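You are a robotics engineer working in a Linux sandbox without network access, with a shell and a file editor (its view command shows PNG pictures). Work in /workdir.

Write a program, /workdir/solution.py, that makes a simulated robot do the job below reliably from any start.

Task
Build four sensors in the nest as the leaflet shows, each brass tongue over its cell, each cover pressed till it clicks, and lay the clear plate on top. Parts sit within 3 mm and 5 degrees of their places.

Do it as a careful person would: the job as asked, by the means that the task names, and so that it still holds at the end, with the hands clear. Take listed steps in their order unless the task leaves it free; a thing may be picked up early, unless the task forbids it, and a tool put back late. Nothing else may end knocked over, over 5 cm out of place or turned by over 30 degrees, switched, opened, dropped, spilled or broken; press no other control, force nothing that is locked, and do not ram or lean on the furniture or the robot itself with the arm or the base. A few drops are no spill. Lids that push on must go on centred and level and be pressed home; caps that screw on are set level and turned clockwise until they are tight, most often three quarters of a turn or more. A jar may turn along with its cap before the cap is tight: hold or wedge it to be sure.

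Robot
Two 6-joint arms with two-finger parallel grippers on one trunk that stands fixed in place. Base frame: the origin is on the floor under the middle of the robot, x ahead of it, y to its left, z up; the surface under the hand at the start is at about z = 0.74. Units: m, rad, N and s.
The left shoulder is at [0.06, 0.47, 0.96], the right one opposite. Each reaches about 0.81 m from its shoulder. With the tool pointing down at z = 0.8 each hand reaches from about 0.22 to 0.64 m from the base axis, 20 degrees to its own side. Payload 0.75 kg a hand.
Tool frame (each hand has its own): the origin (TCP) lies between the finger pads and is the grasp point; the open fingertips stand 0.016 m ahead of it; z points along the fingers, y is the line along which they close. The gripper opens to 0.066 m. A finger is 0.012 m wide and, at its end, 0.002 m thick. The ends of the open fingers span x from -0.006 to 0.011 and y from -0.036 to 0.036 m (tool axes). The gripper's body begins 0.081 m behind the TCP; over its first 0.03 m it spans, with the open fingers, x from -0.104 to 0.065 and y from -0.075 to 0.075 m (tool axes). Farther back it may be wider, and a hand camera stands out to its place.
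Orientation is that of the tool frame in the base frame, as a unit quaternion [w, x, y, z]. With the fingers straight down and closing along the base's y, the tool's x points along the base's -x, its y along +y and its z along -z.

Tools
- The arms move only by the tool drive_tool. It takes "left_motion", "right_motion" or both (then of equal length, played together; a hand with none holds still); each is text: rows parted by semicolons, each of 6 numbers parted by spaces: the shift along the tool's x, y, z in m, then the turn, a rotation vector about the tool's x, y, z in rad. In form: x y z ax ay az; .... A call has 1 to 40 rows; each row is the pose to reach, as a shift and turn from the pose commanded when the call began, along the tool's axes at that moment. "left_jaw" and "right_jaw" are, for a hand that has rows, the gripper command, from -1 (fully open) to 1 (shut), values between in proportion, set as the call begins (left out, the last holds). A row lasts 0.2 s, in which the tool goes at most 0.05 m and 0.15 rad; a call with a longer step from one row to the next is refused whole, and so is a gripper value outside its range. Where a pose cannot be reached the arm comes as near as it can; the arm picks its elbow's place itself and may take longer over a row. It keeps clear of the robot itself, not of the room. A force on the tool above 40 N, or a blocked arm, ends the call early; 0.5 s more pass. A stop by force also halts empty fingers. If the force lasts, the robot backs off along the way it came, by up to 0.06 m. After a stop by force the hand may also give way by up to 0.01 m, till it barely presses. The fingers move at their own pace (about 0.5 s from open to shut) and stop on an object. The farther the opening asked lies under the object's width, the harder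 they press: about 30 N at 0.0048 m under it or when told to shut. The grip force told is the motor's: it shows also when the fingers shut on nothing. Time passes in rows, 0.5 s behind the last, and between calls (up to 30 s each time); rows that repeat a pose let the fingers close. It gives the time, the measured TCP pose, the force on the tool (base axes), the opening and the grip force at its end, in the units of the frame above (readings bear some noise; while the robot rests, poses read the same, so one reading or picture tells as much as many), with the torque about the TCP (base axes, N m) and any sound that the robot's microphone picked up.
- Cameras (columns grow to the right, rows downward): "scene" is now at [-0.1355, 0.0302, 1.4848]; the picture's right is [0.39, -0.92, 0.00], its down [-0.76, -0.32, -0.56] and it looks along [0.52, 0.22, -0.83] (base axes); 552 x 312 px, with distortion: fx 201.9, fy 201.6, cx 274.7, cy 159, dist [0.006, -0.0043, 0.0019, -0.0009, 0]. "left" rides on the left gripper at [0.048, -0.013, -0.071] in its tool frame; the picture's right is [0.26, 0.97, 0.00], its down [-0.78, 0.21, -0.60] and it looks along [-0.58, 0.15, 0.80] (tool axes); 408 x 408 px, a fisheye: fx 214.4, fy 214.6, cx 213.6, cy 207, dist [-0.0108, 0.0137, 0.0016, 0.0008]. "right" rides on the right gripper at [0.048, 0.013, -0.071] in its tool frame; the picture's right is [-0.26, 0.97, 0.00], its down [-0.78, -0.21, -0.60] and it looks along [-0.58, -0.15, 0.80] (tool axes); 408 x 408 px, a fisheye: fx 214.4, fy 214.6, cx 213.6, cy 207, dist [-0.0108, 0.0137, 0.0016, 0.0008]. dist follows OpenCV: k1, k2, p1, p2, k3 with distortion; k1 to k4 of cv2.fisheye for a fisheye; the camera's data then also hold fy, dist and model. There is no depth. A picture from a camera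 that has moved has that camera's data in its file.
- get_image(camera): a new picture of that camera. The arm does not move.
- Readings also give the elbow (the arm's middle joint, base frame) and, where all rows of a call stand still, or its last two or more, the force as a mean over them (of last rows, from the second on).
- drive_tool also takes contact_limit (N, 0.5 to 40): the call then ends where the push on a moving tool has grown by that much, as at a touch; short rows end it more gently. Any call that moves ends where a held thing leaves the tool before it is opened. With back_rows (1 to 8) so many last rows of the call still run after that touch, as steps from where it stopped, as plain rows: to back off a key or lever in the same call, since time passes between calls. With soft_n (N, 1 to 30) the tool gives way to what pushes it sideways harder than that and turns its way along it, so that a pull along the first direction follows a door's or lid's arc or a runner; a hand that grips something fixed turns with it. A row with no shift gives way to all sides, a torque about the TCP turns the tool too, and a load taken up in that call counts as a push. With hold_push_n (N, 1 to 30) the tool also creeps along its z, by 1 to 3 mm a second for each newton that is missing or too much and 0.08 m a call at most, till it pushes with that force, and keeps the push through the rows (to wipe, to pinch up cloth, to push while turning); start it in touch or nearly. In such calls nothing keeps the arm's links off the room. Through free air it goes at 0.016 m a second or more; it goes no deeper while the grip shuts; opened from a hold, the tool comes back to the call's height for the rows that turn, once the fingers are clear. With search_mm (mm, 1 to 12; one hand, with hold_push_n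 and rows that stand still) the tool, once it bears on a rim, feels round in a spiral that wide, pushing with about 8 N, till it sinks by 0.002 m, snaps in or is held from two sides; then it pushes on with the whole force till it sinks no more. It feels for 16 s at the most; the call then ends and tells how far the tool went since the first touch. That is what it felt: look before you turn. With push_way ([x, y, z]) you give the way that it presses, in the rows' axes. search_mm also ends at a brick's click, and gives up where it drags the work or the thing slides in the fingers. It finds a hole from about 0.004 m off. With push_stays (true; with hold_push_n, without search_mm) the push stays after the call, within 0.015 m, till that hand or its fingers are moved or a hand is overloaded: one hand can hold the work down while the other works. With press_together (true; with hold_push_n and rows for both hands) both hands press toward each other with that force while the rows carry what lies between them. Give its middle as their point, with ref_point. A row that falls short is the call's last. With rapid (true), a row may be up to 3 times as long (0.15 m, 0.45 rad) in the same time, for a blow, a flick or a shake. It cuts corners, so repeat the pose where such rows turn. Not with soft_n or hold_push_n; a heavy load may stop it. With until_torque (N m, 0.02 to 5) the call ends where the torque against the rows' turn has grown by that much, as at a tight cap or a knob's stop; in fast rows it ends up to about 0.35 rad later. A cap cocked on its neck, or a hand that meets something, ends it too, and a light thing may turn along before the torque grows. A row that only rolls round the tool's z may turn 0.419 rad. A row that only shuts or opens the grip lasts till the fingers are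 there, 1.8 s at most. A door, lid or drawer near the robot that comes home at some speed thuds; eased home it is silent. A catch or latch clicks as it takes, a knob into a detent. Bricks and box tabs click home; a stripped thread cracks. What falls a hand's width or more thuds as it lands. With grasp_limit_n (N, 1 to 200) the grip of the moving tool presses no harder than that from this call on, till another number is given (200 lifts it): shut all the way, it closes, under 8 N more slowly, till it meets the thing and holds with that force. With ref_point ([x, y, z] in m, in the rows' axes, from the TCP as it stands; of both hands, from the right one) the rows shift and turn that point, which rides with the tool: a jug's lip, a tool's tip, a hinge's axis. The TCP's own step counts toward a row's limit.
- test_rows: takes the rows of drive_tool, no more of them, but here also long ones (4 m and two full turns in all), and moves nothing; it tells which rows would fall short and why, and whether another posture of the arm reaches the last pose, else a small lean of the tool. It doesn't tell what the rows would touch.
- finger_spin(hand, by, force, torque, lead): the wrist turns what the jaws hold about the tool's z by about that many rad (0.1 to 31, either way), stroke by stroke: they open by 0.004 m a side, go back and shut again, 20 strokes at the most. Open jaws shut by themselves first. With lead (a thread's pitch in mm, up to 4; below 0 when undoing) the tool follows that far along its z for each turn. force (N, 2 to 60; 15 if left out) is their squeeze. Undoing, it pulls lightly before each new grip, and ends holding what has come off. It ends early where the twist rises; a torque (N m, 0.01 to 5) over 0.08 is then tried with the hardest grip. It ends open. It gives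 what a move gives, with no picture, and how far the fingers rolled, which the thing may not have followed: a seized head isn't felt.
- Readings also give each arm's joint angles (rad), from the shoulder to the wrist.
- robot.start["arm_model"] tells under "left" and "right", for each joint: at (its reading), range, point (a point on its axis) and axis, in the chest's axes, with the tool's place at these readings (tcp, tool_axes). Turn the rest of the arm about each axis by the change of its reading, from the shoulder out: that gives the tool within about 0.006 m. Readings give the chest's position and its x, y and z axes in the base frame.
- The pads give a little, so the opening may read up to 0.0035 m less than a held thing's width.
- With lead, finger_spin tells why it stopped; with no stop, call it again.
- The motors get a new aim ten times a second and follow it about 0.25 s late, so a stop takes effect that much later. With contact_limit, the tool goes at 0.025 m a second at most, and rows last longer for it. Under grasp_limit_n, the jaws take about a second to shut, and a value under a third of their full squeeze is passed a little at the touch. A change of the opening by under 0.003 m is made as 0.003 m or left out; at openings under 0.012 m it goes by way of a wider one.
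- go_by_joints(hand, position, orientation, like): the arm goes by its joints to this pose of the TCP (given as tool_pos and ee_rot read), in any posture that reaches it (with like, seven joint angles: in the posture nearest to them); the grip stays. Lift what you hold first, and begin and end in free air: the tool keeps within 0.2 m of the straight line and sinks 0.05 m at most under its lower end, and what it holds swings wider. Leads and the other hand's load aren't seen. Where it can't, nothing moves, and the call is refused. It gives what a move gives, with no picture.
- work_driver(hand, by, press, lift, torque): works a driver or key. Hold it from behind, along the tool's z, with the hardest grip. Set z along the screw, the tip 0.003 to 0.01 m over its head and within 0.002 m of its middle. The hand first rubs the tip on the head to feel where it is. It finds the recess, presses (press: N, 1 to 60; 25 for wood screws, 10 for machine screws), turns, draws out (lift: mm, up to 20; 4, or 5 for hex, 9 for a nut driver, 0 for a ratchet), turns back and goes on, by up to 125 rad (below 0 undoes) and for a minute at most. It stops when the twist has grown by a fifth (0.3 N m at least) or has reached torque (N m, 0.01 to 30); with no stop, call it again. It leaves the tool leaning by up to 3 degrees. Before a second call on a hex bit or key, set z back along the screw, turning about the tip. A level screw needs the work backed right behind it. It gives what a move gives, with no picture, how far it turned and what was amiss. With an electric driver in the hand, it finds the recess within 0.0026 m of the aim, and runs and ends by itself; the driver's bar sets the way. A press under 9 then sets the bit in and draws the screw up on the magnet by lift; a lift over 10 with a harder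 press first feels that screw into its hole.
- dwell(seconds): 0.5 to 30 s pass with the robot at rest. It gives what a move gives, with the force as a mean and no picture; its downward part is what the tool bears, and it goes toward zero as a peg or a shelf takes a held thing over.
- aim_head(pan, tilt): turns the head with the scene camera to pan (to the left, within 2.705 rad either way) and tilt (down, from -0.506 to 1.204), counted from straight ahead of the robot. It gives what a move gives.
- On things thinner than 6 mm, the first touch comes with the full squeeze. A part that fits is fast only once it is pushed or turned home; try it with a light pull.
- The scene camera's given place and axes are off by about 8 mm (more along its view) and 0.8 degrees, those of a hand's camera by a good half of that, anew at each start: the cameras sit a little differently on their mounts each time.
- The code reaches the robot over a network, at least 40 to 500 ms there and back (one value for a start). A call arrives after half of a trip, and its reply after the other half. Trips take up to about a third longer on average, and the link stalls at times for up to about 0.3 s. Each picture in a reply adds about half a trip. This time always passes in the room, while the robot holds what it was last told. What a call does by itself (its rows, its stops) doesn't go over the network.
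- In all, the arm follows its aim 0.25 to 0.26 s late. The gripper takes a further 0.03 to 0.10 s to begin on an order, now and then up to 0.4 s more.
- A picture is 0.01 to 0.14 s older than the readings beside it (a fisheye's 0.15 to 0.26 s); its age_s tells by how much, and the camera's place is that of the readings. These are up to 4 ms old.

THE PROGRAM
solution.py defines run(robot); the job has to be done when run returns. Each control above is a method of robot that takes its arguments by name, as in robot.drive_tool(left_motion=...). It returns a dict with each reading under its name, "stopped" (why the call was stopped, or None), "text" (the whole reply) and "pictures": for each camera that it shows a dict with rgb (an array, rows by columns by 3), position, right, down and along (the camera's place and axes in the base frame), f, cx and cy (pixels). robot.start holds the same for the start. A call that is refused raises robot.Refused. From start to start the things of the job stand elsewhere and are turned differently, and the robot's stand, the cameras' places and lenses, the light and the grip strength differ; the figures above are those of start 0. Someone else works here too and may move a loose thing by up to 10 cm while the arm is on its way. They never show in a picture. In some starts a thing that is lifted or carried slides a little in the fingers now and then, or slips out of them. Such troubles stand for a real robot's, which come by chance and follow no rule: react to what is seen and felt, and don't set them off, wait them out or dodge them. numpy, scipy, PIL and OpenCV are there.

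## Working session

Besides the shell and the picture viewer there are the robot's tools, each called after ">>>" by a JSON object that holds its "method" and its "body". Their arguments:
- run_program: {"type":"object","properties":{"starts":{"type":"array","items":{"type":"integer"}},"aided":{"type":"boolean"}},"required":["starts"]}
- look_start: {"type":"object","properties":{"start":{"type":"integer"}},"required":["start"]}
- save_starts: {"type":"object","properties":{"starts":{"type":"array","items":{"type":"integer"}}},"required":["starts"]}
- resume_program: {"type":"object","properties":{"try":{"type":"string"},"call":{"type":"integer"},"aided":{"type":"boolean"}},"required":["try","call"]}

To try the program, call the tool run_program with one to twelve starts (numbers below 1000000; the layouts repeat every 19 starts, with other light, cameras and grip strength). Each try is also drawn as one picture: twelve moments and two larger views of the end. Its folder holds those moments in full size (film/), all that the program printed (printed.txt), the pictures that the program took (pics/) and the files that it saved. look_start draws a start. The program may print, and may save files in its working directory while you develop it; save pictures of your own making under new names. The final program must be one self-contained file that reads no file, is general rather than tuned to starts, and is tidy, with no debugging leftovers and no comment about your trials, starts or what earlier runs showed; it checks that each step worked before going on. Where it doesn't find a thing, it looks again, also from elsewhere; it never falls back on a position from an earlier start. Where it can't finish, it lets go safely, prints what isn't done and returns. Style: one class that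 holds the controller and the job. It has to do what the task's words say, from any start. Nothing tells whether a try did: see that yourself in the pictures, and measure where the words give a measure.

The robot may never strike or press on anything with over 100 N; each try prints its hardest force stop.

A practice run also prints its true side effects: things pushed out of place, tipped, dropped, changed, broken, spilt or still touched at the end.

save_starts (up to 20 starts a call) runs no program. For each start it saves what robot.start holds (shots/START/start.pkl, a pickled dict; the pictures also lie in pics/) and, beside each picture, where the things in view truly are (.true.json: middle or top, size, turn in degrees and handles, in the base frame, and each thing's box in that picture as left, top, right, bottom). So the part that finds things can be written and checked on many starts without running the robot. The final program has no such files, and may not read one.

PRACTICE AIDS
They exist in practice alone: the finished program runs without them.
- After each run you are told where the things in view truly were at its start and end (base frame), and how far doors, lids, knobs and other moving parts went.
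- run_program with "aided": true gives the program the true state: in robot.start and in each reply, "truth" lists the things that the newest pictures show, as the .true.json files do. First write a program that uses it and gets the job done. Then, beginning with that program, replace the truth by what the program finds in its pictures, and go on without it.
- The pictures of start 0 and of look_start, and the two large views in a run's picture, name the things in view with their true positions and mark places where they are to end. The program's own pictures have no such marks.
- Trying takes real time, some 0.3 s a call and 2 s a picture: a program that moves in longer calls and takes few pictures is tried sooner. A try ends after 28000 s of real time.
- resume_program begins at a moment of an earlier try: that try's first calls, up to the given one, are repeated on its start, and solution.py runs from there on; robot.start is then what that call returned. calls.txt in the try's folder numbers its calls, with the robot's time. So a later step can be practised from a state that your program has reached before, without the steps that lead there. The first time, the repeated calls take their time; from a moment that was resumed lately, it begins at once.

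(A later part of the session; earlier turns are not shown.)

View /workdir/tmp/all.png

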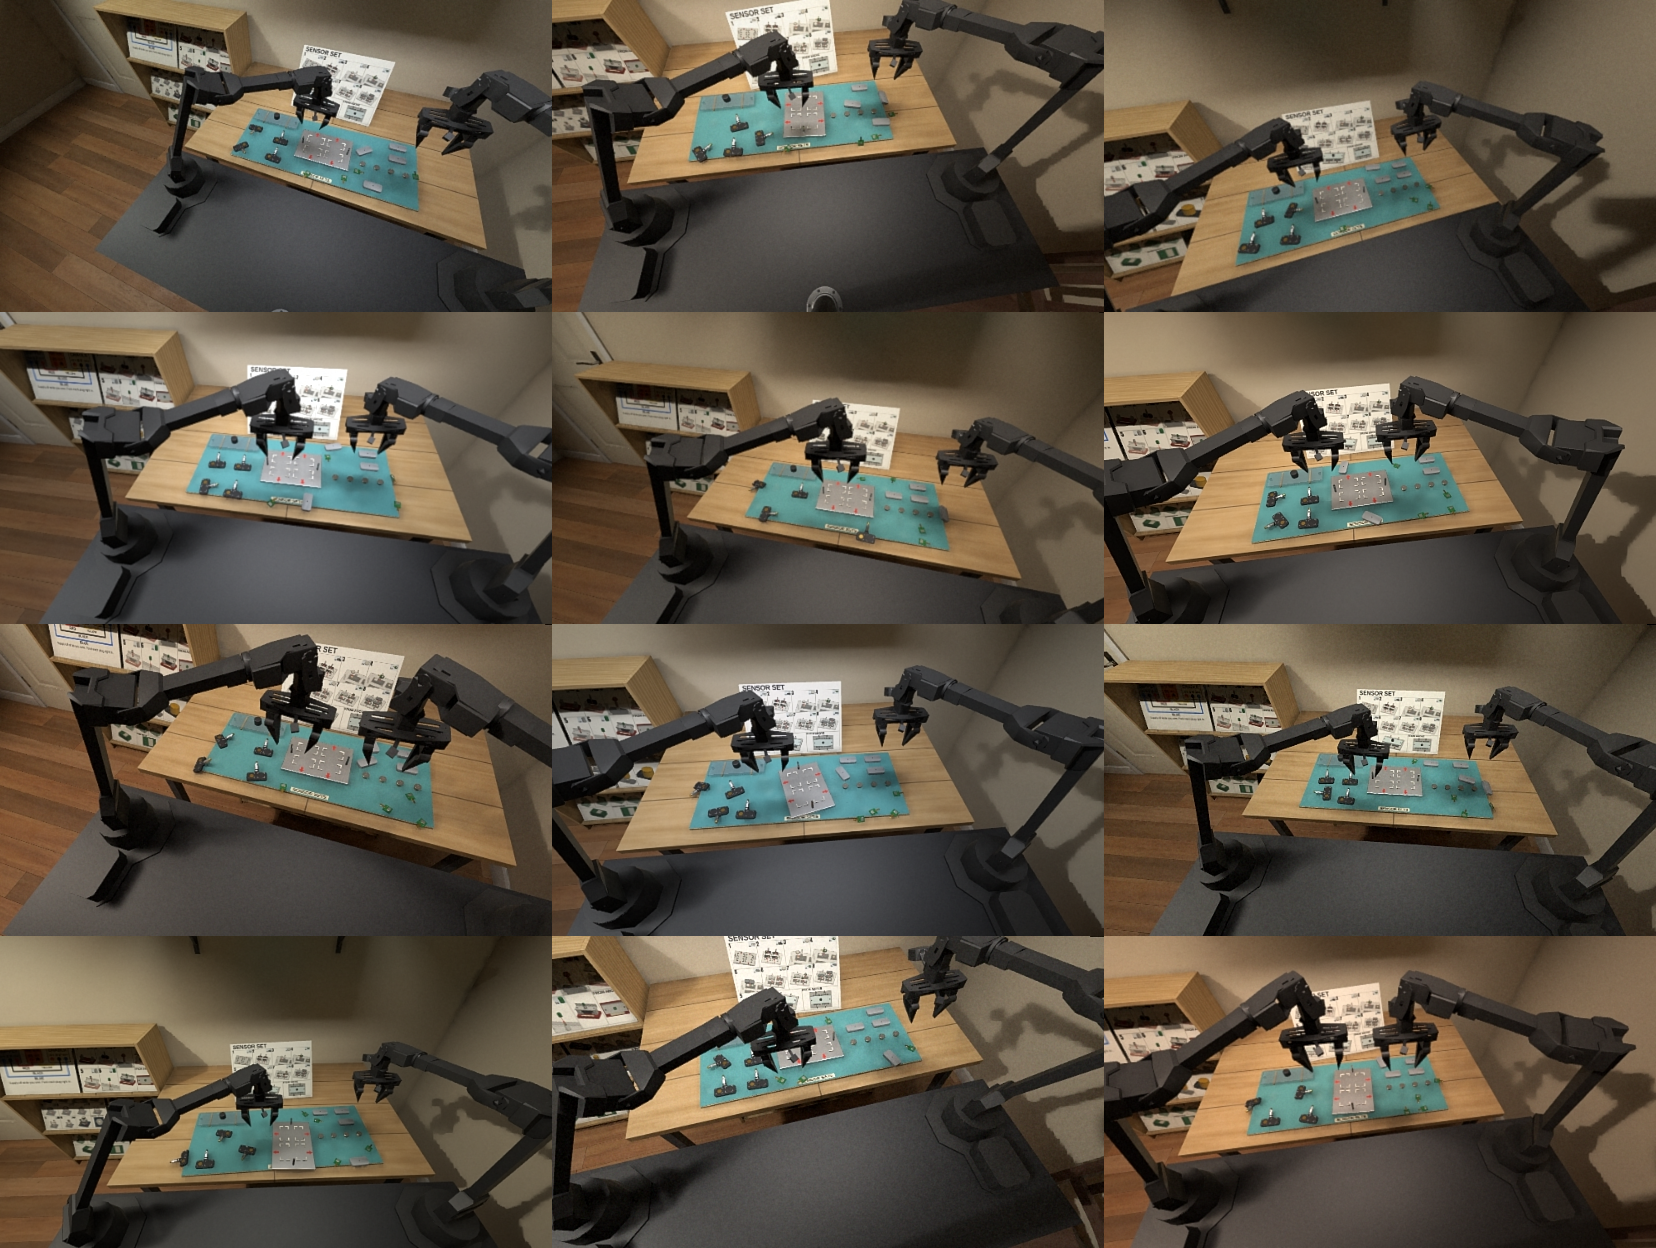

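```bash
cd /workdir; mkdir -p dev; cat > dev/base.py <<'EOF'
import numpy as np, cv2, pickle, time
from scipy.spatial.transform import Rotation as Rot

def q2R(q):
    return Rot.from_quat([q[1], q[2], q[3], q[0]]).as_matrix()
def down(yaw=0.0, pitch=0.0, roll=0.0):
    return (Rot.from_euler('z', yaw) * Rot.from_euler('y', -pitch) * Rot.from_euler('x', roll)).as_matrix() @ np.diag([-1., 1., -1.])

class Ex:
    def __init__(s, robot):
        s.r = robot; s.last = robot.start; s.log = []
        s.cmd = {h: (np.array(s.last[h + '_tool_pos']), q2R(s.last[h + '_ee_rot'])) for h in ('left', 'right')}
    def pose(s, h):
        return np.array(s.last[h + '_tool_pos']), q2R(s.last[h + '_ee_rot'])
    def move(s, h, p=None, R=None, jaw=None, step=0.04, hold=0, **kw):
        p0, R0 = s.cmd[h]
        p = p0 if p is None else np.array(p, float); R = R0 if R is None else R
        d = R0.T @ (p - p0); w = Rot.from_matrix(R0.T @ R).as_rotvec()
        n = int(max(1, np.ceil(np.linalg.norm(d) / step), np.ceil(np.linalg.norm(w) / 0.14)))
        rows = [np.r_[d, w] * (i + 1) / n for i in range(n)] + [np.r_[d, w]] * hold
        a = {h + '_motion': '; '.join(' '.join('%.5f' % v for v in r) for r in rows)}
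        if jaw is not None: a[h + '_jaw'] = jaw
        t = time.time()
        s.last = s.r.drive_tool(**a, **kw)
        s.cmd[h] = (p, R)
        pm, Rm = s.pose(h)
        print('move', h, np.round(p, 4), 'err mm', np.round((pm - p) * 1e3, 1), 'deg', np.round(np.degrees(Rot.from_matrix(Rm @ R.T).as_rotvec()), 2), 'F', s.last[h + '_ft_force'], 'gap', s.last[h + '_finger_gap'], s.last['stopped'], list(s.last.get('pictures', {})), 'clk', s.last['clock'], 'dt %.1f' % (time.time() - t))
        return s.last
    def snap(s, cam, tag=''):
        r = s.r.get_image(camera=cam)
        s.log.append(dict(tag=tag, cam=cam, pic=r['pictures'][cam], last={k: v for k, v in s.last.items() if k != 'pictures'}, reply={k: v for k, v in r.items() if k != 'pictures'}))
        return r
    def save(s):
        pickle.dump(s.log, open('log.pkl', 'wb'))
EOF
cat dev/base.py > solution.py; cat >> solution.py <<'EOF'

def run(robot):
    e = Ex(robot)
    print([m for m in dir(robot) if not m.startswith('_')])
    r = e.move('left', [0.50, 0.12, 0.95], down(0, 0.7))
    print(r['text']); print(r.keys())
    r = e.snap('left', 'leaf'); print(r['text']); print(r.keys())
    for y in (0.16, 0.06, -0.02):
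        for x, z in ((0.63, 0.97), (0.61, 0.87)):
            e.move('left', [x, y, z], down(-0.2, 0.6), hold=2)
            e.snap('left', 'leaf')
    e.move('left', [0.45, 0.10, 0.95], down(0))
    e.save()
EOF
python3 - <<'EOF'
import pickle,numpy as np,cv2
d=pickle.load(open('/workdir/shots/0/start.pkl','rb'))
def ray(p,uv):
    K=np.array([[p['f'],0,p['cx']],[0,p['fy'],p['cy']],[0,0,1]])
    uv=np.array([[uv]],float)
    x=cv2.fisheye.undistortPoints(uv,K,p['dist'])[0,0] if p['model']=='fisheye' else cv2.undistortPoints(uv,K,p['dist'])[0,0]
    v=x[0]*p['right']+x[1]*p['down']+p['along']
    return p['position'],v/np.linalg.norm(v)
def tri(rs):
    A=sum(np.eye(3)-np.outer(v,v) for o,v in rs); b=sum((np.eye(3)-np.outer(v,v))@o for o,v in rs)
    return np.linalg.solve(A,b)
P=d['pictures']
print(tri([ray(P['scene'],(200+525/5,30+75/5)),ray(P['left'],(408-502/3,408-75/3))]))
print(tri([ray(P['scene'],(200+458/5,30+378/5)),ray(P['left'],(408-458/3,408-450/3))]))
print(tri([ray(P['scene'],(200+843/5,30+483/5)),ray(P['right'],(292,250))]))
print(tri([ray(P['scene'],(200+976/5,30+160/5)),ray(P['right'],(314,358))]))
EOF
```

```text
[0.8784098  0.2998419  0.96786803]
[0.64951568 0.26856757 0.7644951 ]
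[ 0.72216515 -0.13492763  0.73799311]
[ 0.82702773 -0.1274757   1.01217826]
```

```bash
cd /workdir; cat dev/base.py > solution.py; cat >> solution.py <<'EOF'

def run(robot):
    e = Ex(robot)
    print([m for m in dir(robot) if not m.startswith('_')])
    r = e.move('left', [0.50, 0.2, 0.95], down(0, 0.6))
    print(r['text']); print(r.keys())
    r = e.snap('left', 'leaf'); print(r['text']); print(r.keys())
    def at(y, u):
        return np.array([0.72 + 0.107 * u, y, 0.74 + 0.272 * u]) + 0.06 * np.array([-0.93, 0, 0.366])
    for y in (0.2, 0.11):
        for u in (0.75, 0.48, 0.22):
            e.move('left', at(y, u), down(-0.15, 0.6), hold=2)
            e.snap('left', 'leaf')
    e.move('left', [0.5, 0.3, 0.95], down(0))
    e.move('right', [0.55, -0.07, 0.97], down(0, 0.6))
    for y in (-0.07, 0.02):
        for u in (0.75, 0.48, 0.22):
            e.move('right', at(y, u), down(0.15, 0.6), hold=2)
            e.snap('right', 'leaf')
    e.move('right', [0.5, -0.1, 0.93], down(0))
    for p in ([0.513, -0.134, 0.80], [0.439, -0.196, 0.80], [0.394, -0.13, 0.795], [0.42, -0.01, 0.83]):
        e.move('right', [p[0] - 0.02, p[1], 0.86], down(0))
        e.move('right', [p[0] - 0.02, p[1], p[2]], down(0), hold=2)
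        e.snap('right', 'part')
        e.move('right', [p[0] - 0.02, p[1], 0.86], down(0))
    e.move('right', [0.4, -0.3, 0.93], down(0))
    for p in ([0.56, 0.31, 0.84], [0.452, 0.243, 0.805], [0.347, 0.238, 0.805], [0.48, 0.09, 0.83]):
        e.move('left', [p[0] - 0.02, p[1], 0.86], down(0))
        e.move('left', [p[0] - 0.02, p[1], p[2]], down(0), hold=2)
        e.snap('left', 'part')
        e.move('left', [p[0] - 0.02, p[1], 0.86], down(0))
    e.save()
EOF
```

```text
(no output)
```

>>> {"method": "run_program", "body": {"starts": [0], "aided": true}}

```text
start 0: the program ran to its end; ended at 57 s after 62 calls; force stops 2, the hardest at 56 N; side effects: none; picture: runs/003_start0/film.png
truly, at the start (base frame, m): sensor nest middle [0.457, 0.038, 0.779], turned -88.0 degrees; sensor shell middle [0.347, 0.238, 0.763], turned -92.0 degrees; button cell middle [0.437, -0.138, 0.761], turned -88.0 degrees; radio module middle [0.394, -0.13, 0.755], turned 93.0 degrees; sensor shell middle [0.322, 0.389, 0.763], turned 139.0 degrees; button cell middle [0.439, -0.196, 0.761], turned -88.0 degrees; radio module middle [0.298, 0.075, 0.755], turned -21.0 degrees; sensor shell middle [0.452, 0.243, 0.763], turned -86.0 degrees; button cell middle [0.44, -0.254, 0.761], turned -88.0 degrees; radio module middle [0.334, -0.077, 0.755], turned 4.0 degrees; sensor shell middle [0.447, 0.388, 0.763], turned 90.0 degrees; button cell middle [0.442, -0.312, 0.761], turned -88.0 degrees; radio module middle [0.461, -0.352, 0.755], turned -172.0 degrees; weight plate middle [0.56, 0.31, 0.776], turned -88.0 degrees; snap cover middle [0.513, -0.134, 0.757], turned -48.0 degrees; snap cover middle [0.516, -0.276, 0.757], turned -88.0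 degrees
truly, at the end (base frame, m): sensor nest middle [0.453, 0.035, 0.779], turned -90.0 degrees; sensor shell middle [0.347, 0.238, 0.763], turned -92.0 degrees; button cell middle [0.437, -0.138, 0.761], turned -88.0 degrees; radio module middle [0.394, -0.13, 0.755], turned 93.0 degrees; sensor shell middle [0.322, 0.389, 0.763], turned 139.0 degrees; button cell middle [0.439, -0.196, 0.761], turned -88.0 degrees; radio module middle [0.298, 0.075, 0.755], turned -21.0 degrees; sensor shell middle [0.452, 0.243, 0.763], turned -86.0 degrees; button cell middle [0.44, -0.254, 0.761], turned -88.0 degrees; radio module middle [0.334, -0.077, 0.755], turned 4.0 degrees; sensor shell middle [0.447, 0.388, 0.763], turned 90.0 degrees; button cell middle [0.442, -0.312, 0.761], turned -88.0 degrees; radio module middle [0.461, -0.352, 0.755], turned -172.0 degrees; weight plate middle [0.56, 0.31, 0.776], turned -88.0 degrees; snap cover middle [0.513, -0.134, 0.757], turned -48.0 degrees; snap cover middle [0.516, -0.276, 0.757], turned -88.0 degrees
1.8] gap 0.0659 None [] clk 36.0 dt 0.3
move right [ 0.374 -0.13   0.86 ] err mm [-181.1  -12.3   22.5] deg [-0.46 -0.92 -6.65] F [1.0, -1.3, -4.4] gap 0.0659 None [] clk 37.1 dt 0.3
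move right [ 0.4  -0.01  0.86] err mm [-166.1  -15.9   31.5] deg [ 0.34 -1.15 -6.54] F [-3.0, -9.9, -0.1] gap 0.0659 None [] clk 38.5 dt 0.4
move right [ 0.4  -0.01  0.83] err mm [-163.4   -9.2   35.5] deg [ 1.15 -1.38 -6.54] F [0.7, 1.8, 3.8] gap 0.0659 None [] clk 39.7 dt 0.3
move right [ 0.4  -0.01  0.86] err mm [-166.8  -16.9   17.7] deg [-0.92 -0.8  -6.54] F [1.2, -0.5, -5.0] gap 0.0659 None [] clk 40.6 dt 0.2
move right [ 0.4  -0.3   0.93] err mm [-200.3   -6.9   25. ] deg [ 1.15 -1.38 -6.54] F [3.8, 4.9, 1.7] gap 0.0659 None [] clk 42.8 dt 0.7
move left [0.54 0.31 0.86] err mm [-80.9  22.2 -59.9] deg [-0.46  0.46  1.83] F [-8.8, 2.4, 2.4] gap 0.0659 None [] clk 44.0 dt 0.3
move left [0.54 0.31 0.84] err mm [-78.4  21.3 -59.4] deg [-0.57  0.34  1.83] F [-7.1, 2.0, 4.2] gap 0.0659 None [] clk 45.2 dt 0.5
move left [0.54 0.31 0.86] err mm [-82.5  22.8 -69.2] deg [-0.23  1.49  1.72] F [-1.5, -0.6, -5.0] gap 0.0659 None [] clk 46.1 dt 0.5
move left [0.432 0.243 0.86 ] err mm [-73.2  21.8 -62.7] deg [-0.34  0.34  1.6 ] F [7.5, -4.5, -4.3] gap 0.0659 None [] clk 47.5 dt 0.6
move left [0.432 0.243 0.805] err mm [-69.4  19.5 -36.1] deg [-0.69 -0.69  1.83] F [1.6, -2.6, 3.2] gap 0.0659 stopped in row 4 (left hand): the force on the tool passed its limit at 40 N (the readings are from after the stop); the commanded pose is now the measured one [] clk 48.7 dt 0.6
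move left [0.432 0.243 0.86 ] err mm [-74.1  22.5 -42.5] deg [-0.23  0.11  1.83] F [-1.1, 0.6, -5.5] gap 0.0659 None [] clk 49.8 dt 0.5
move left [0.327 0.238 0.86 ] err mm [-66.8  16.1 -39.2] deg [-0.57 -0.69  1.72] F [5.4, -4.5, -4.4] gap 0.0659 None [] clk 51.0 dt 0.4
move left [0.327 0.238 0.805] err mm [-64.2  13.1 -34. ] deg [-1.26 -1.37  1.83] F [1.9, -1.0, 3.5] gap 0.0659 None [] clk 52.4 dt 0.4
move left [0.327 0.238 0.86 ] err mm [-72.4  20.2 -41.2] deg [-0.11 -0.46  1.72] F [0.0, 1.3, -5.5] gap 0.0659 None [] clk 53.5 dt 0.3
move left [0.46 0.09 0.86] err mm [-70.4  24.  -33.8] deg [-0.34 -0.69  1.72] F [-8.1, 6.1, 0.1] gap 0.0659 None [] clk 55.1 dt 0.4
move left [0.46 0.09 0.83] err mm [-66.5  20.5 -29.8] deg [-0.69 -0.92  1.72] F [-3.9, 2.5, 2.2] gap 0.0659 None [] clk 56.3 dt 0.3
move left [0.46 0.09 0.86] err mm [-70.8  25.5 -46.6] deg [0.57 0.23 1.72] F [-1.3, 0.0, -5.0] gap 0.0659 None [] clk 57.2 dt 0.2
```

```bash
cd /workdir/runs/003_start0; ls . pics film; head -c 6500 printed.txt; head -20 calls.txt | cut -c1-200
```

```text
.:
calls.txt
film
film.png
log.pkl
pics
printed.txt
solution.py

film:
00_0s.png
01_5s.png
02_12s.png
03_17s.png
04_24s.png
05_29s.png
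06_29s.png
07_35s.png
08_41s.png
09_46s.png
10_52s.png
11_57s.png

pics:
000_left.json
000_left.png
000_right.json
000_right.png
000_scene.json
000_scene.png
002_left.json
002_left.png
004_left.json
004_left.png
007_left.json
007_left.png
009_left.json
009_left.png
011_left.json
011_left.png
013_left.json
013_left.png
016_left.json
016_left.png
021_right.json
021_right.png
023_right.json
023_right.png
025_right.json
025_right.png
027_right.json
027_right.png
030_right.json
030_right.png
032_right.json
032_right.png
037_right.json
037_right.png
041_right.json
041_right.png
046_right.json
046_right.png
050_right.json
050_right.png
056_left.json
056_left.png
061_left.json
061_left.png
066_left.json
066_left.png
070_left.json
070_left.png
['Refused', 'start']
move left [0.5  0.2  0.95] err mm [ 0.4 -2.9 -7.3] deg [-0.08  0.91 -0.14] F [9.5, -8.4, -0.4] gap 0.0659 None [] clk 1.6 dt 0.4
clock: 1.6
left_tool_pos: [0.5004, 0.1971, 0.9427]
left_ee_rot: [0.288, 0.001, 0.958, -0.001]
left_ft_force: [9.5, -8.4, -0.4]
left_wrist_torque: [0.01, 0.12, -0.06]
left_finger_gap: 0.0659
left_gripper_force: 0.1
left_joint angles: [0.689, 0.323, 0.0, 1.646, -0.524, 0.773, 0.993]
left_elbow: [0.1769, 0.3731, 1.226]
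right_tool_pos: [0.3407, -0.2424, 1.0463]
right_ee_rot: [-0.008, 0.0, 1.0, -0.006]
right_ft_force: [-1.1, -1.1, -1.2]
right_wrist_torque: [0.02, -0.11, -0.04]
right_finger_gap: 0.0659
right_gripper_force: 0.0
right_joint angles: [0.682, 0.021, 0.0, 1.592, 0.002, 1.55, 0.679]
right_elbow: [0.111, -0.4278, 1.2589]
left joints allow a turn about the tool's z of: [4.014, -1.92]
chest position: [-0.0002, -0.0001, 0.96]
chest axes: [[1.0, 0.0, 0.0], [0.0, 1.0, 0.0], [0.0, 0.0, 1.0]]
head pan, tilt: [0.4, 0.976]
dict_keys(['stopped', 'text', 'clock', 'left_tool_pos', 'left_ee_rot', 'left_ft_force', 'left_wrist_torque', 'left_finger_gap', 'left_gripper_force', 'left_joint angles', 'left_elbow', 'right_tool_pos', 'right_ee_rot', 'right_ft_force', 'right_wrist_torque', 'right_finger_gap', 'right_gripper_force', 'right_joint angles', 'right_elbow', "left joints allow a turn about the tool's z of", 'chest position', 'chest axes', 'head pan, tilt', 'truth', 'pictures'])
taken
dict_keys(['stopped', 'text', 'taken', 'truth', 'pictures'])
move left [0.7445 0.2    0.966 ] err mm [-52.7  -2.6 -13.4] deg [-0.33  1.46  1.86] F [-1.8, 0.5, 0.2] gap 0.0659 None [] clk 3.7 dt 0.5
move left [0.7156 0.2    0.8925] err mm [-52.6   1.4  -5.6] deg [-0.01  0.85  1.85] F [-15.4, 8.2, -1.0] gap 0.0659 None [] clk 5.4 dt 0.4
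move left [0.6877 0.2    0.8218] err mm [-48.1  -2.9   3. ] deg [-0.57 -0.31  1.83] F [2.9, -1.7, 3.0] gap 0.0659 None [] clk 6.9 dt 0.3
move left [0.7445 0.11   0.966 ] err mm [-67.6  33.8 -60. ] deg [-0.25  0.39  2.51] F [-0.2, 1.2, 0.0] gap 0.0659 None [] clk 8.5 dt 0.4
move left [0.7156 0.11   0.8925] err mm [-73.1  32.9 -63.6] deg [0.38 1.18 1.84] F [-11.3, 9.0, 0.9] gap 0.0659 None [] clk 10.2 dt 0.4
move left [0.6877 0.11   0.8218] err mm [-65.7  25.9 -48.1] deg [-0.46 -0.32  1.86] F [3.4, -2.0, 2.0] gap 0.0659 None [] clk 11.7 dt 0.3
move left [0.5  0.3  0.95] err mm [-73.3  21.1 -61.6] deg [-0.46  0.    1.72] F [9.3, -4.7, -2.1] gap 0.0659 None [] clk 14.1 dt 0.7
move right [ 0.55 -0.07  0.97] err mm [-0.9 -2.7 -2.3] deg [-0.62  0.77  0.05] F [-11.2, -13.5, -2.2] gap 0.0659 None [] clk 16.2 dt 0.5
move right [ 0.7445 -0.07    0.966 ] err mm [-148.3   -1.8   -2.7] deg [-0.69  0.5  -6.88] F [-3.2, -3.1, 1.0] gap 0.0659 None [] clk 17.3 dt 0.3
move right [ 0.7156 -0.07    0.8925] err mm [-149.     2.   -14.3] deg [-1.16  1.05 -6.65] F [15.5, 14.8, -0.8] gap 0.0659 None [] clk 19.0 dt 0.4
move right [ 0.6877 -0.07    0.8218] err mm [-146.6    5.    -0.5] deg [-0.38  0.27 -6.67] F [6.1, 6.0, 0.2] gap 0.0659 None [] clk 20.5 dt 0.3
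move right [0.7445 0.02   0.966 ] err mm [-169.5  -46.9  -75.1] deg [-0.57  0.37 -6.84] F [-3.1, -3.7, 1.2] gap 0.0659 None [] clk 21.9 dt 0.3
move right [0.7156 0.02   0.8925] err mm [-170.   -46.   -84.4] deg [-1.3   0.93 -6.57] F [15.1, 18.1, -4.9] gap 0.0659 None [] clk 23.6 dt 0.4
move right [0.6877 0.02   0.8218] err mm [-152.6  -41.2  -37.1] deg [ 0.45 -2.58 -7.08] F [1.0, 1.4, 19.4] gap 0.0659 None [] clk 25.1 dt 0.7
move right [ 0.5  -0.1   0.93] err mm [-178.4  -14.7  -75.9] deg [-0.46 -0.23 -6.88] F [7.2, 8.5, -2.7] gap 0.0659 None [] clk 27.2 dt 1.1
move right [ 0.493 -0.134  0.86 ] err mm [-183.8  -10.4  -65.1] deg [ 0.57 -0.69 -6.54] F [0.3, 1.0, 3.3] gap 0.0659 None [] clk 28.2 dt 0.3
move right [ 0.493 -0.134  0.8  ] err mm [-183.5  -10.3  -34.8] deg [ 0.69 -0.8  -6.54] F [-1.3, -1.5, 5.4] gap 0.0659 stopped in row 4 (right hand): the force on the tool passed its limit at 56 N (the readings are from after the stop); the commanded pose is now the measured one [] clk 29.4 dt 0.8
move right [ 0.493 -0.134  0.86 ] err mm [-187.5  -14.8  -44. ] deg [-0.34 -0.23 -6.54] F [-0.2, -1.6, -5.7] gap 0.0659 None [] clk 30.5 dt 0.7
move right [ 0.419 -0.196  0.86 ] err mm [-188.1   -0.8  -38.8] deg [ 0.46 -0.8  -6.54] F [4.9, 5.5, -3.6] gap 0.0659 None [] clk 31.7 dt 0.4
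move right [ 0.419 -0.196  0.8  ] err mm [-186.5    1.4  -33.2] deg [ 1.38 -1.38 -6.54] F [1.3, 1.4, 3.0] gap 0.0659 None [] clk 33.1 dt 0.3
move right [ 0.419 -0.196  0.86 ] err mm [-191.7   -7.   -42.5] deg [ 0.   -0.57 -6.54] F [-0.3, -1.1, -5.2] gap 0.0659 None [] clk 34.2 dt 0.3
move right [ 0.374 -0.13   0.86 ] err mm [-180.    -9.4  -34.6] deg [ 0.69 -1.15 -6.42] F [-1.9, -7.2, 1.0] gap 0.0659 None [] clk 35.2 dt 0.3
move right [ 0.374 -0.13   0.795] err mm [-179.8   -9.    30.5] deg [ 0.69 -1.15 -6.42] F [-2.5, -8.2, 1.8] gap 0.0659 None [] clk 36.0 dt 0.3
move right [ 0.374 -0.13   0.86 ] err mm [-181.1  -12.3   22.5] deg [-0.46 -0.92 -6.65] F [1.0, -1.3, -4.4] gap 0.0659 None [] clk 37.1 dt 0.3
move right [ 0.4  -0.01  0.86] err mm [-166.1  -15.9   31.5] deg [ 0.34 -1.15 -6.54] F [-3.0, -9.9, -0.1] gap 0.0659 None [] clk 38.5 dt 0.4
move right [ 0.4  -0.01  0.83] err mm [-163.4   -9.2   35.5] deg [ 1.15 -1.38 -6.54] F [0.7, 1.8, 3.8] gap 0.0659 None [] clk 39.7 dt 0.3
move right [ 0.4  -0.01  0.86] err mm [-166.8  -16.9   17.7] deg [-0.92 -0.8  -6.54] F [1.2, -0.5, -5.0] gap 0.0659 None [] clk 40.6 dt 0.2
move right [ 0.4  -0.3   0.93] err mm [-200.3   -6.9   25. ] deg [ 1.15 -1.38 -6.54] F [3.8, 4.9, 1.7] gap 0.0659 None [] clk 42.8 dt 0.7
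move left [0.54 0.31 0.86] err mm [-80.9  22.2 -59.9] deg [-0.46  0.46  1.83] F [-8.8, 2.4, 2.4] gap 0.0659 None [] clk 44.0 dt 0.3
move left [0.54 0.31 0.84] err mm [-78.4  21.3 -59.4] deg [-0.57  0.34  1.83] F [-7.1, 2.0, 4.2] gap 0.0659 None [] clk 45.2 dt 0.5
move left [0.54 0.31 0.86] err mm [-82.5  22.8 -69.2] deg [-0.23  1.49  1.72] F [-1.5, -0.6, -5.0] gap 0.0659 None [] clk 46.1 dt 0.5
move left [0.432 0.243 0.86 ] err mm [-73.2  21.8 -62.7] deg [-0.34  0.34  1.6 ] F [7.5, -4.5, -4.3] gap 0.0659 None [] clk 47.5 dt 0.6
move left [0.432 0.243 0.805] err mm [-69.4  19.5 -36.1] deg [-0.69 -0.69  1.83] F [1.6, -2.6, 3.2] gap 0.0659 stopped in row 4 (left hand): the force on the tool passed its limit at 40 N (the readings are from after the stop); the commanded pose is now the measured one [] clk 48.7 dt 0.6
move left [0.432 0.243 0.86 ] err mm [-74.1  22.5 -42.5] deg [-0.23  0.111 1.6 s drive_tool
2 1.7 s get_image
3 3.7 s drive_tool
4 3.7 s get_image
5 5.4 s drive_tool
6 5.5 s get_image
7 6.9 s drive_tool
8 7.0 s get_image
9 8.5 s drive_tool
10 8.6 s get_image
11 10.2 s drive_tool
12 10.3 s get_image
13 11.7 s drive_tool
14 11.8 s get_image
15 14.1 s drive_tool
16 16.2 s drive_tool
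17 17.3 s drive_tool
18 17.4 s get_image
19 19.0 s drive_tool
20 19.0 s get_image
```

```bash
cd /workdir; cat > dev/mont.py <<'EOF'
import sys
from PIL import Image, ImageDraw
def mont(files, out, scale=2.0, cols=2, crop=None, rot=True):
    ims=[]
    for f in files:
        im=Image.open(f).convert('RGB')
        if crop: im=im.crop(crop)
        im=im.resize((int(im.width*scale),int(im.height*scale)),Image.LANCZOS)
        if rot: im=im.rotate(180)
        ImageDraw.Draw(im).text((3,3),f.split('/')[-1],fill=(255,255,0))
        ims.append(im)
    w,h=ims[0].size
    W=Image.new('RGB',(w*cols,h*((len(ims)+cols-1)//cols)))
    for i,im in enumerate(ims): W.paste(im,((i%cols)*w,(i//cols)*h))
    W.save(out)
if __name__=='__main__':
    import argparse
    a=argparse.ArgumentParser(); a.add_argument('f',nargs='+'); a.add_argument('-s',type=float,default=2); a.add_argument('-c',type=int,default=2); a.add_argument('--crop',type=int,nargs=4); a.add_argument('-n',action='store_true'); a.add_argument('-o',default='/workdir/tmp/m.png')
    a=a.parse_args(); mont(a.f,a.o,a.s,a.c,a.crop,not a.n)
EOF
P=runs/003_start0/pics; python3 dev/mont.py $P/004_left.png $P/007_left.png $P/009_left.png $P/011_left.png -s 2
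```

```text
(no output)
```

View /workdir/tmp/m.png

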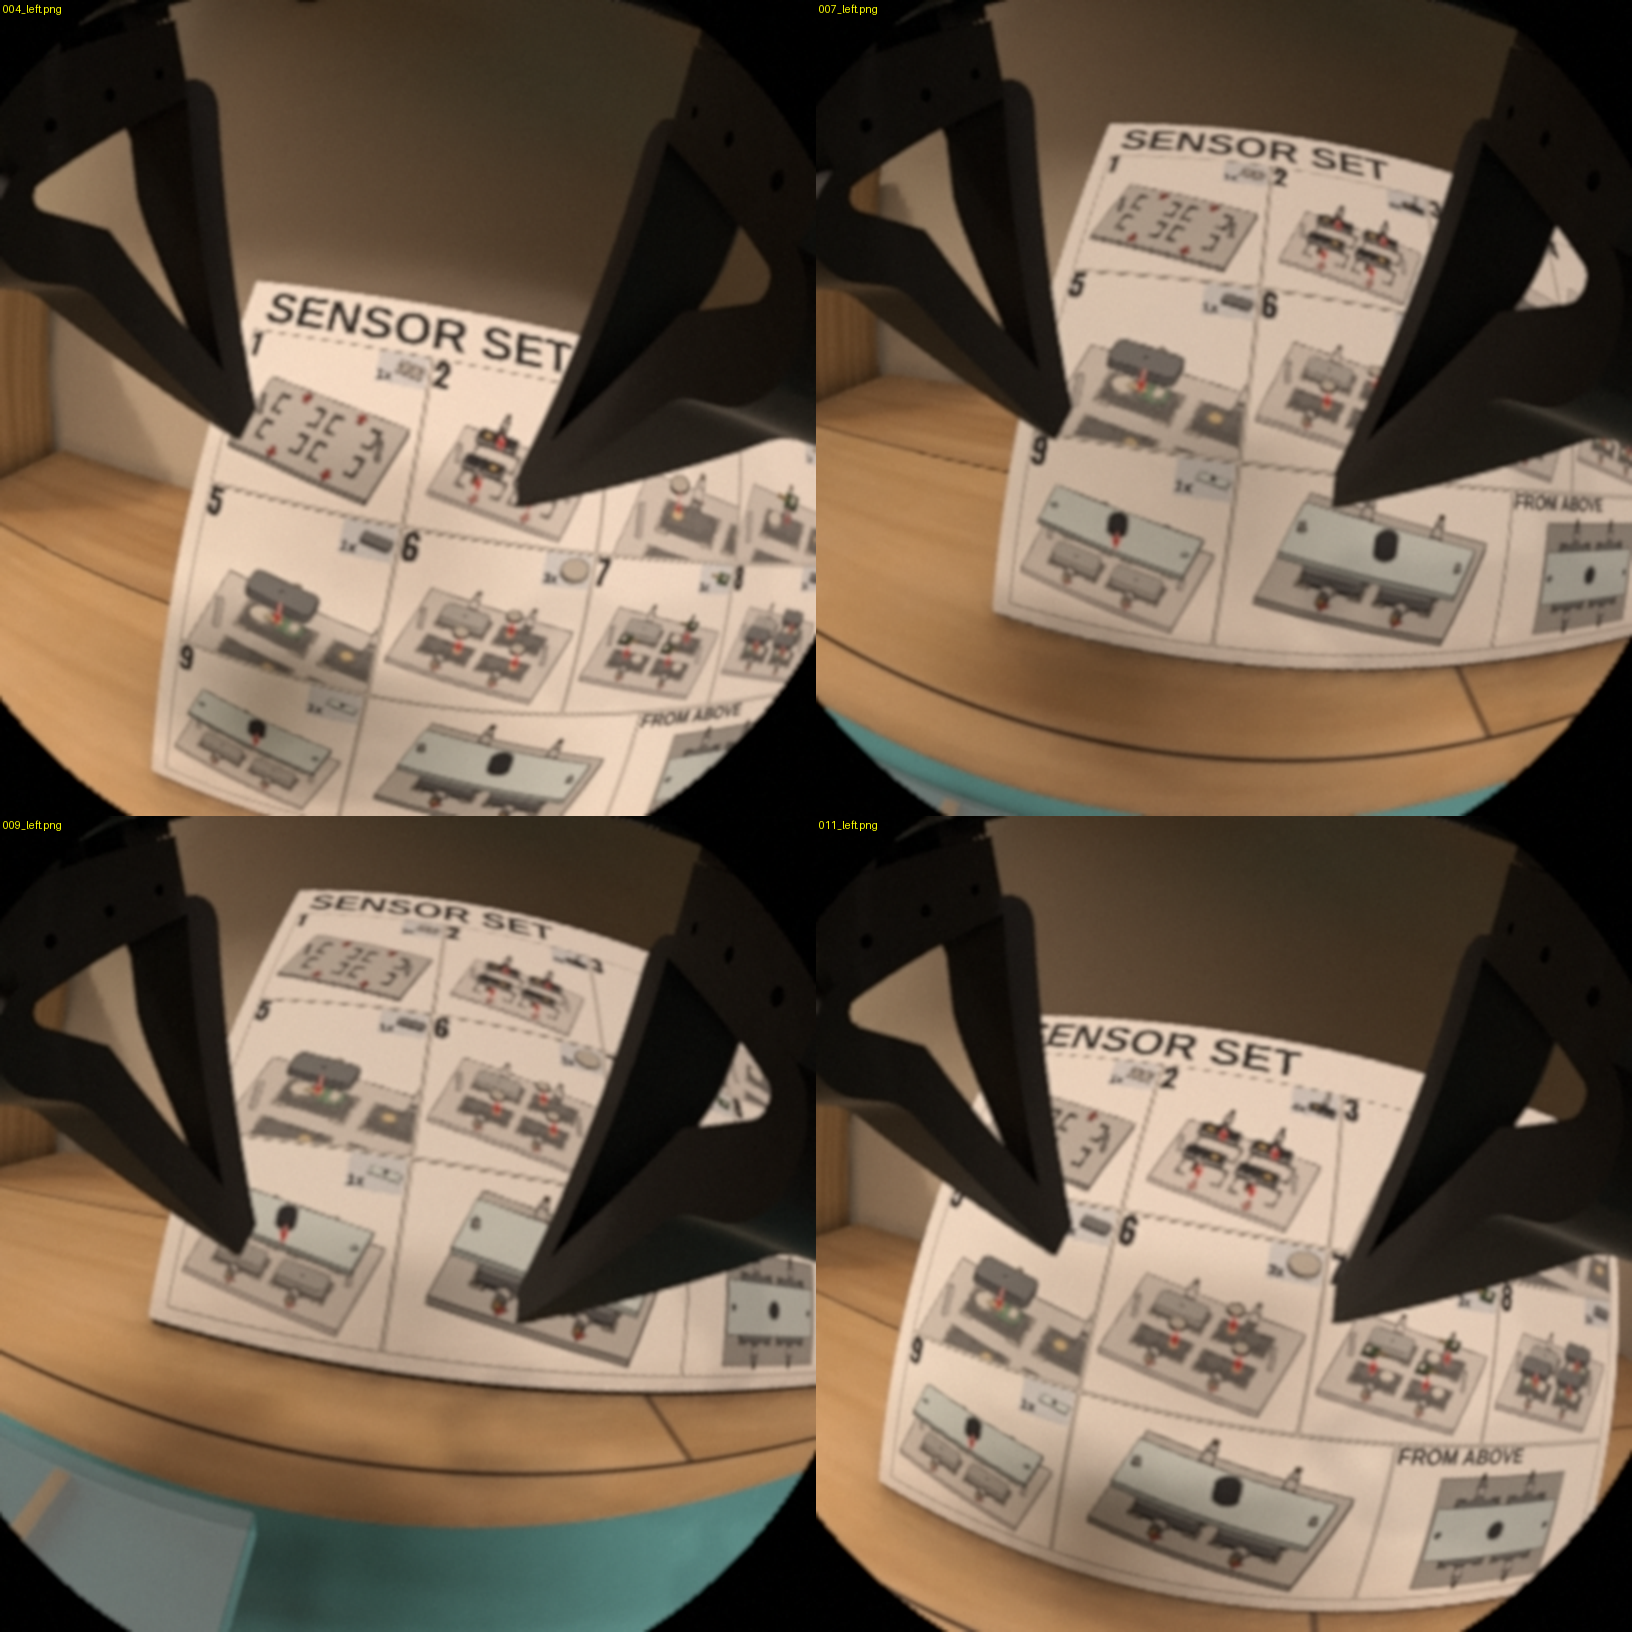

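```bash
cd /workdir; P=runs/003_start0/pics; python3 dev/mont.py $P/037_right.png $P/025_right.png $P/056_left.png $P/061_left.png -s 2
```

```text
(no output)
```

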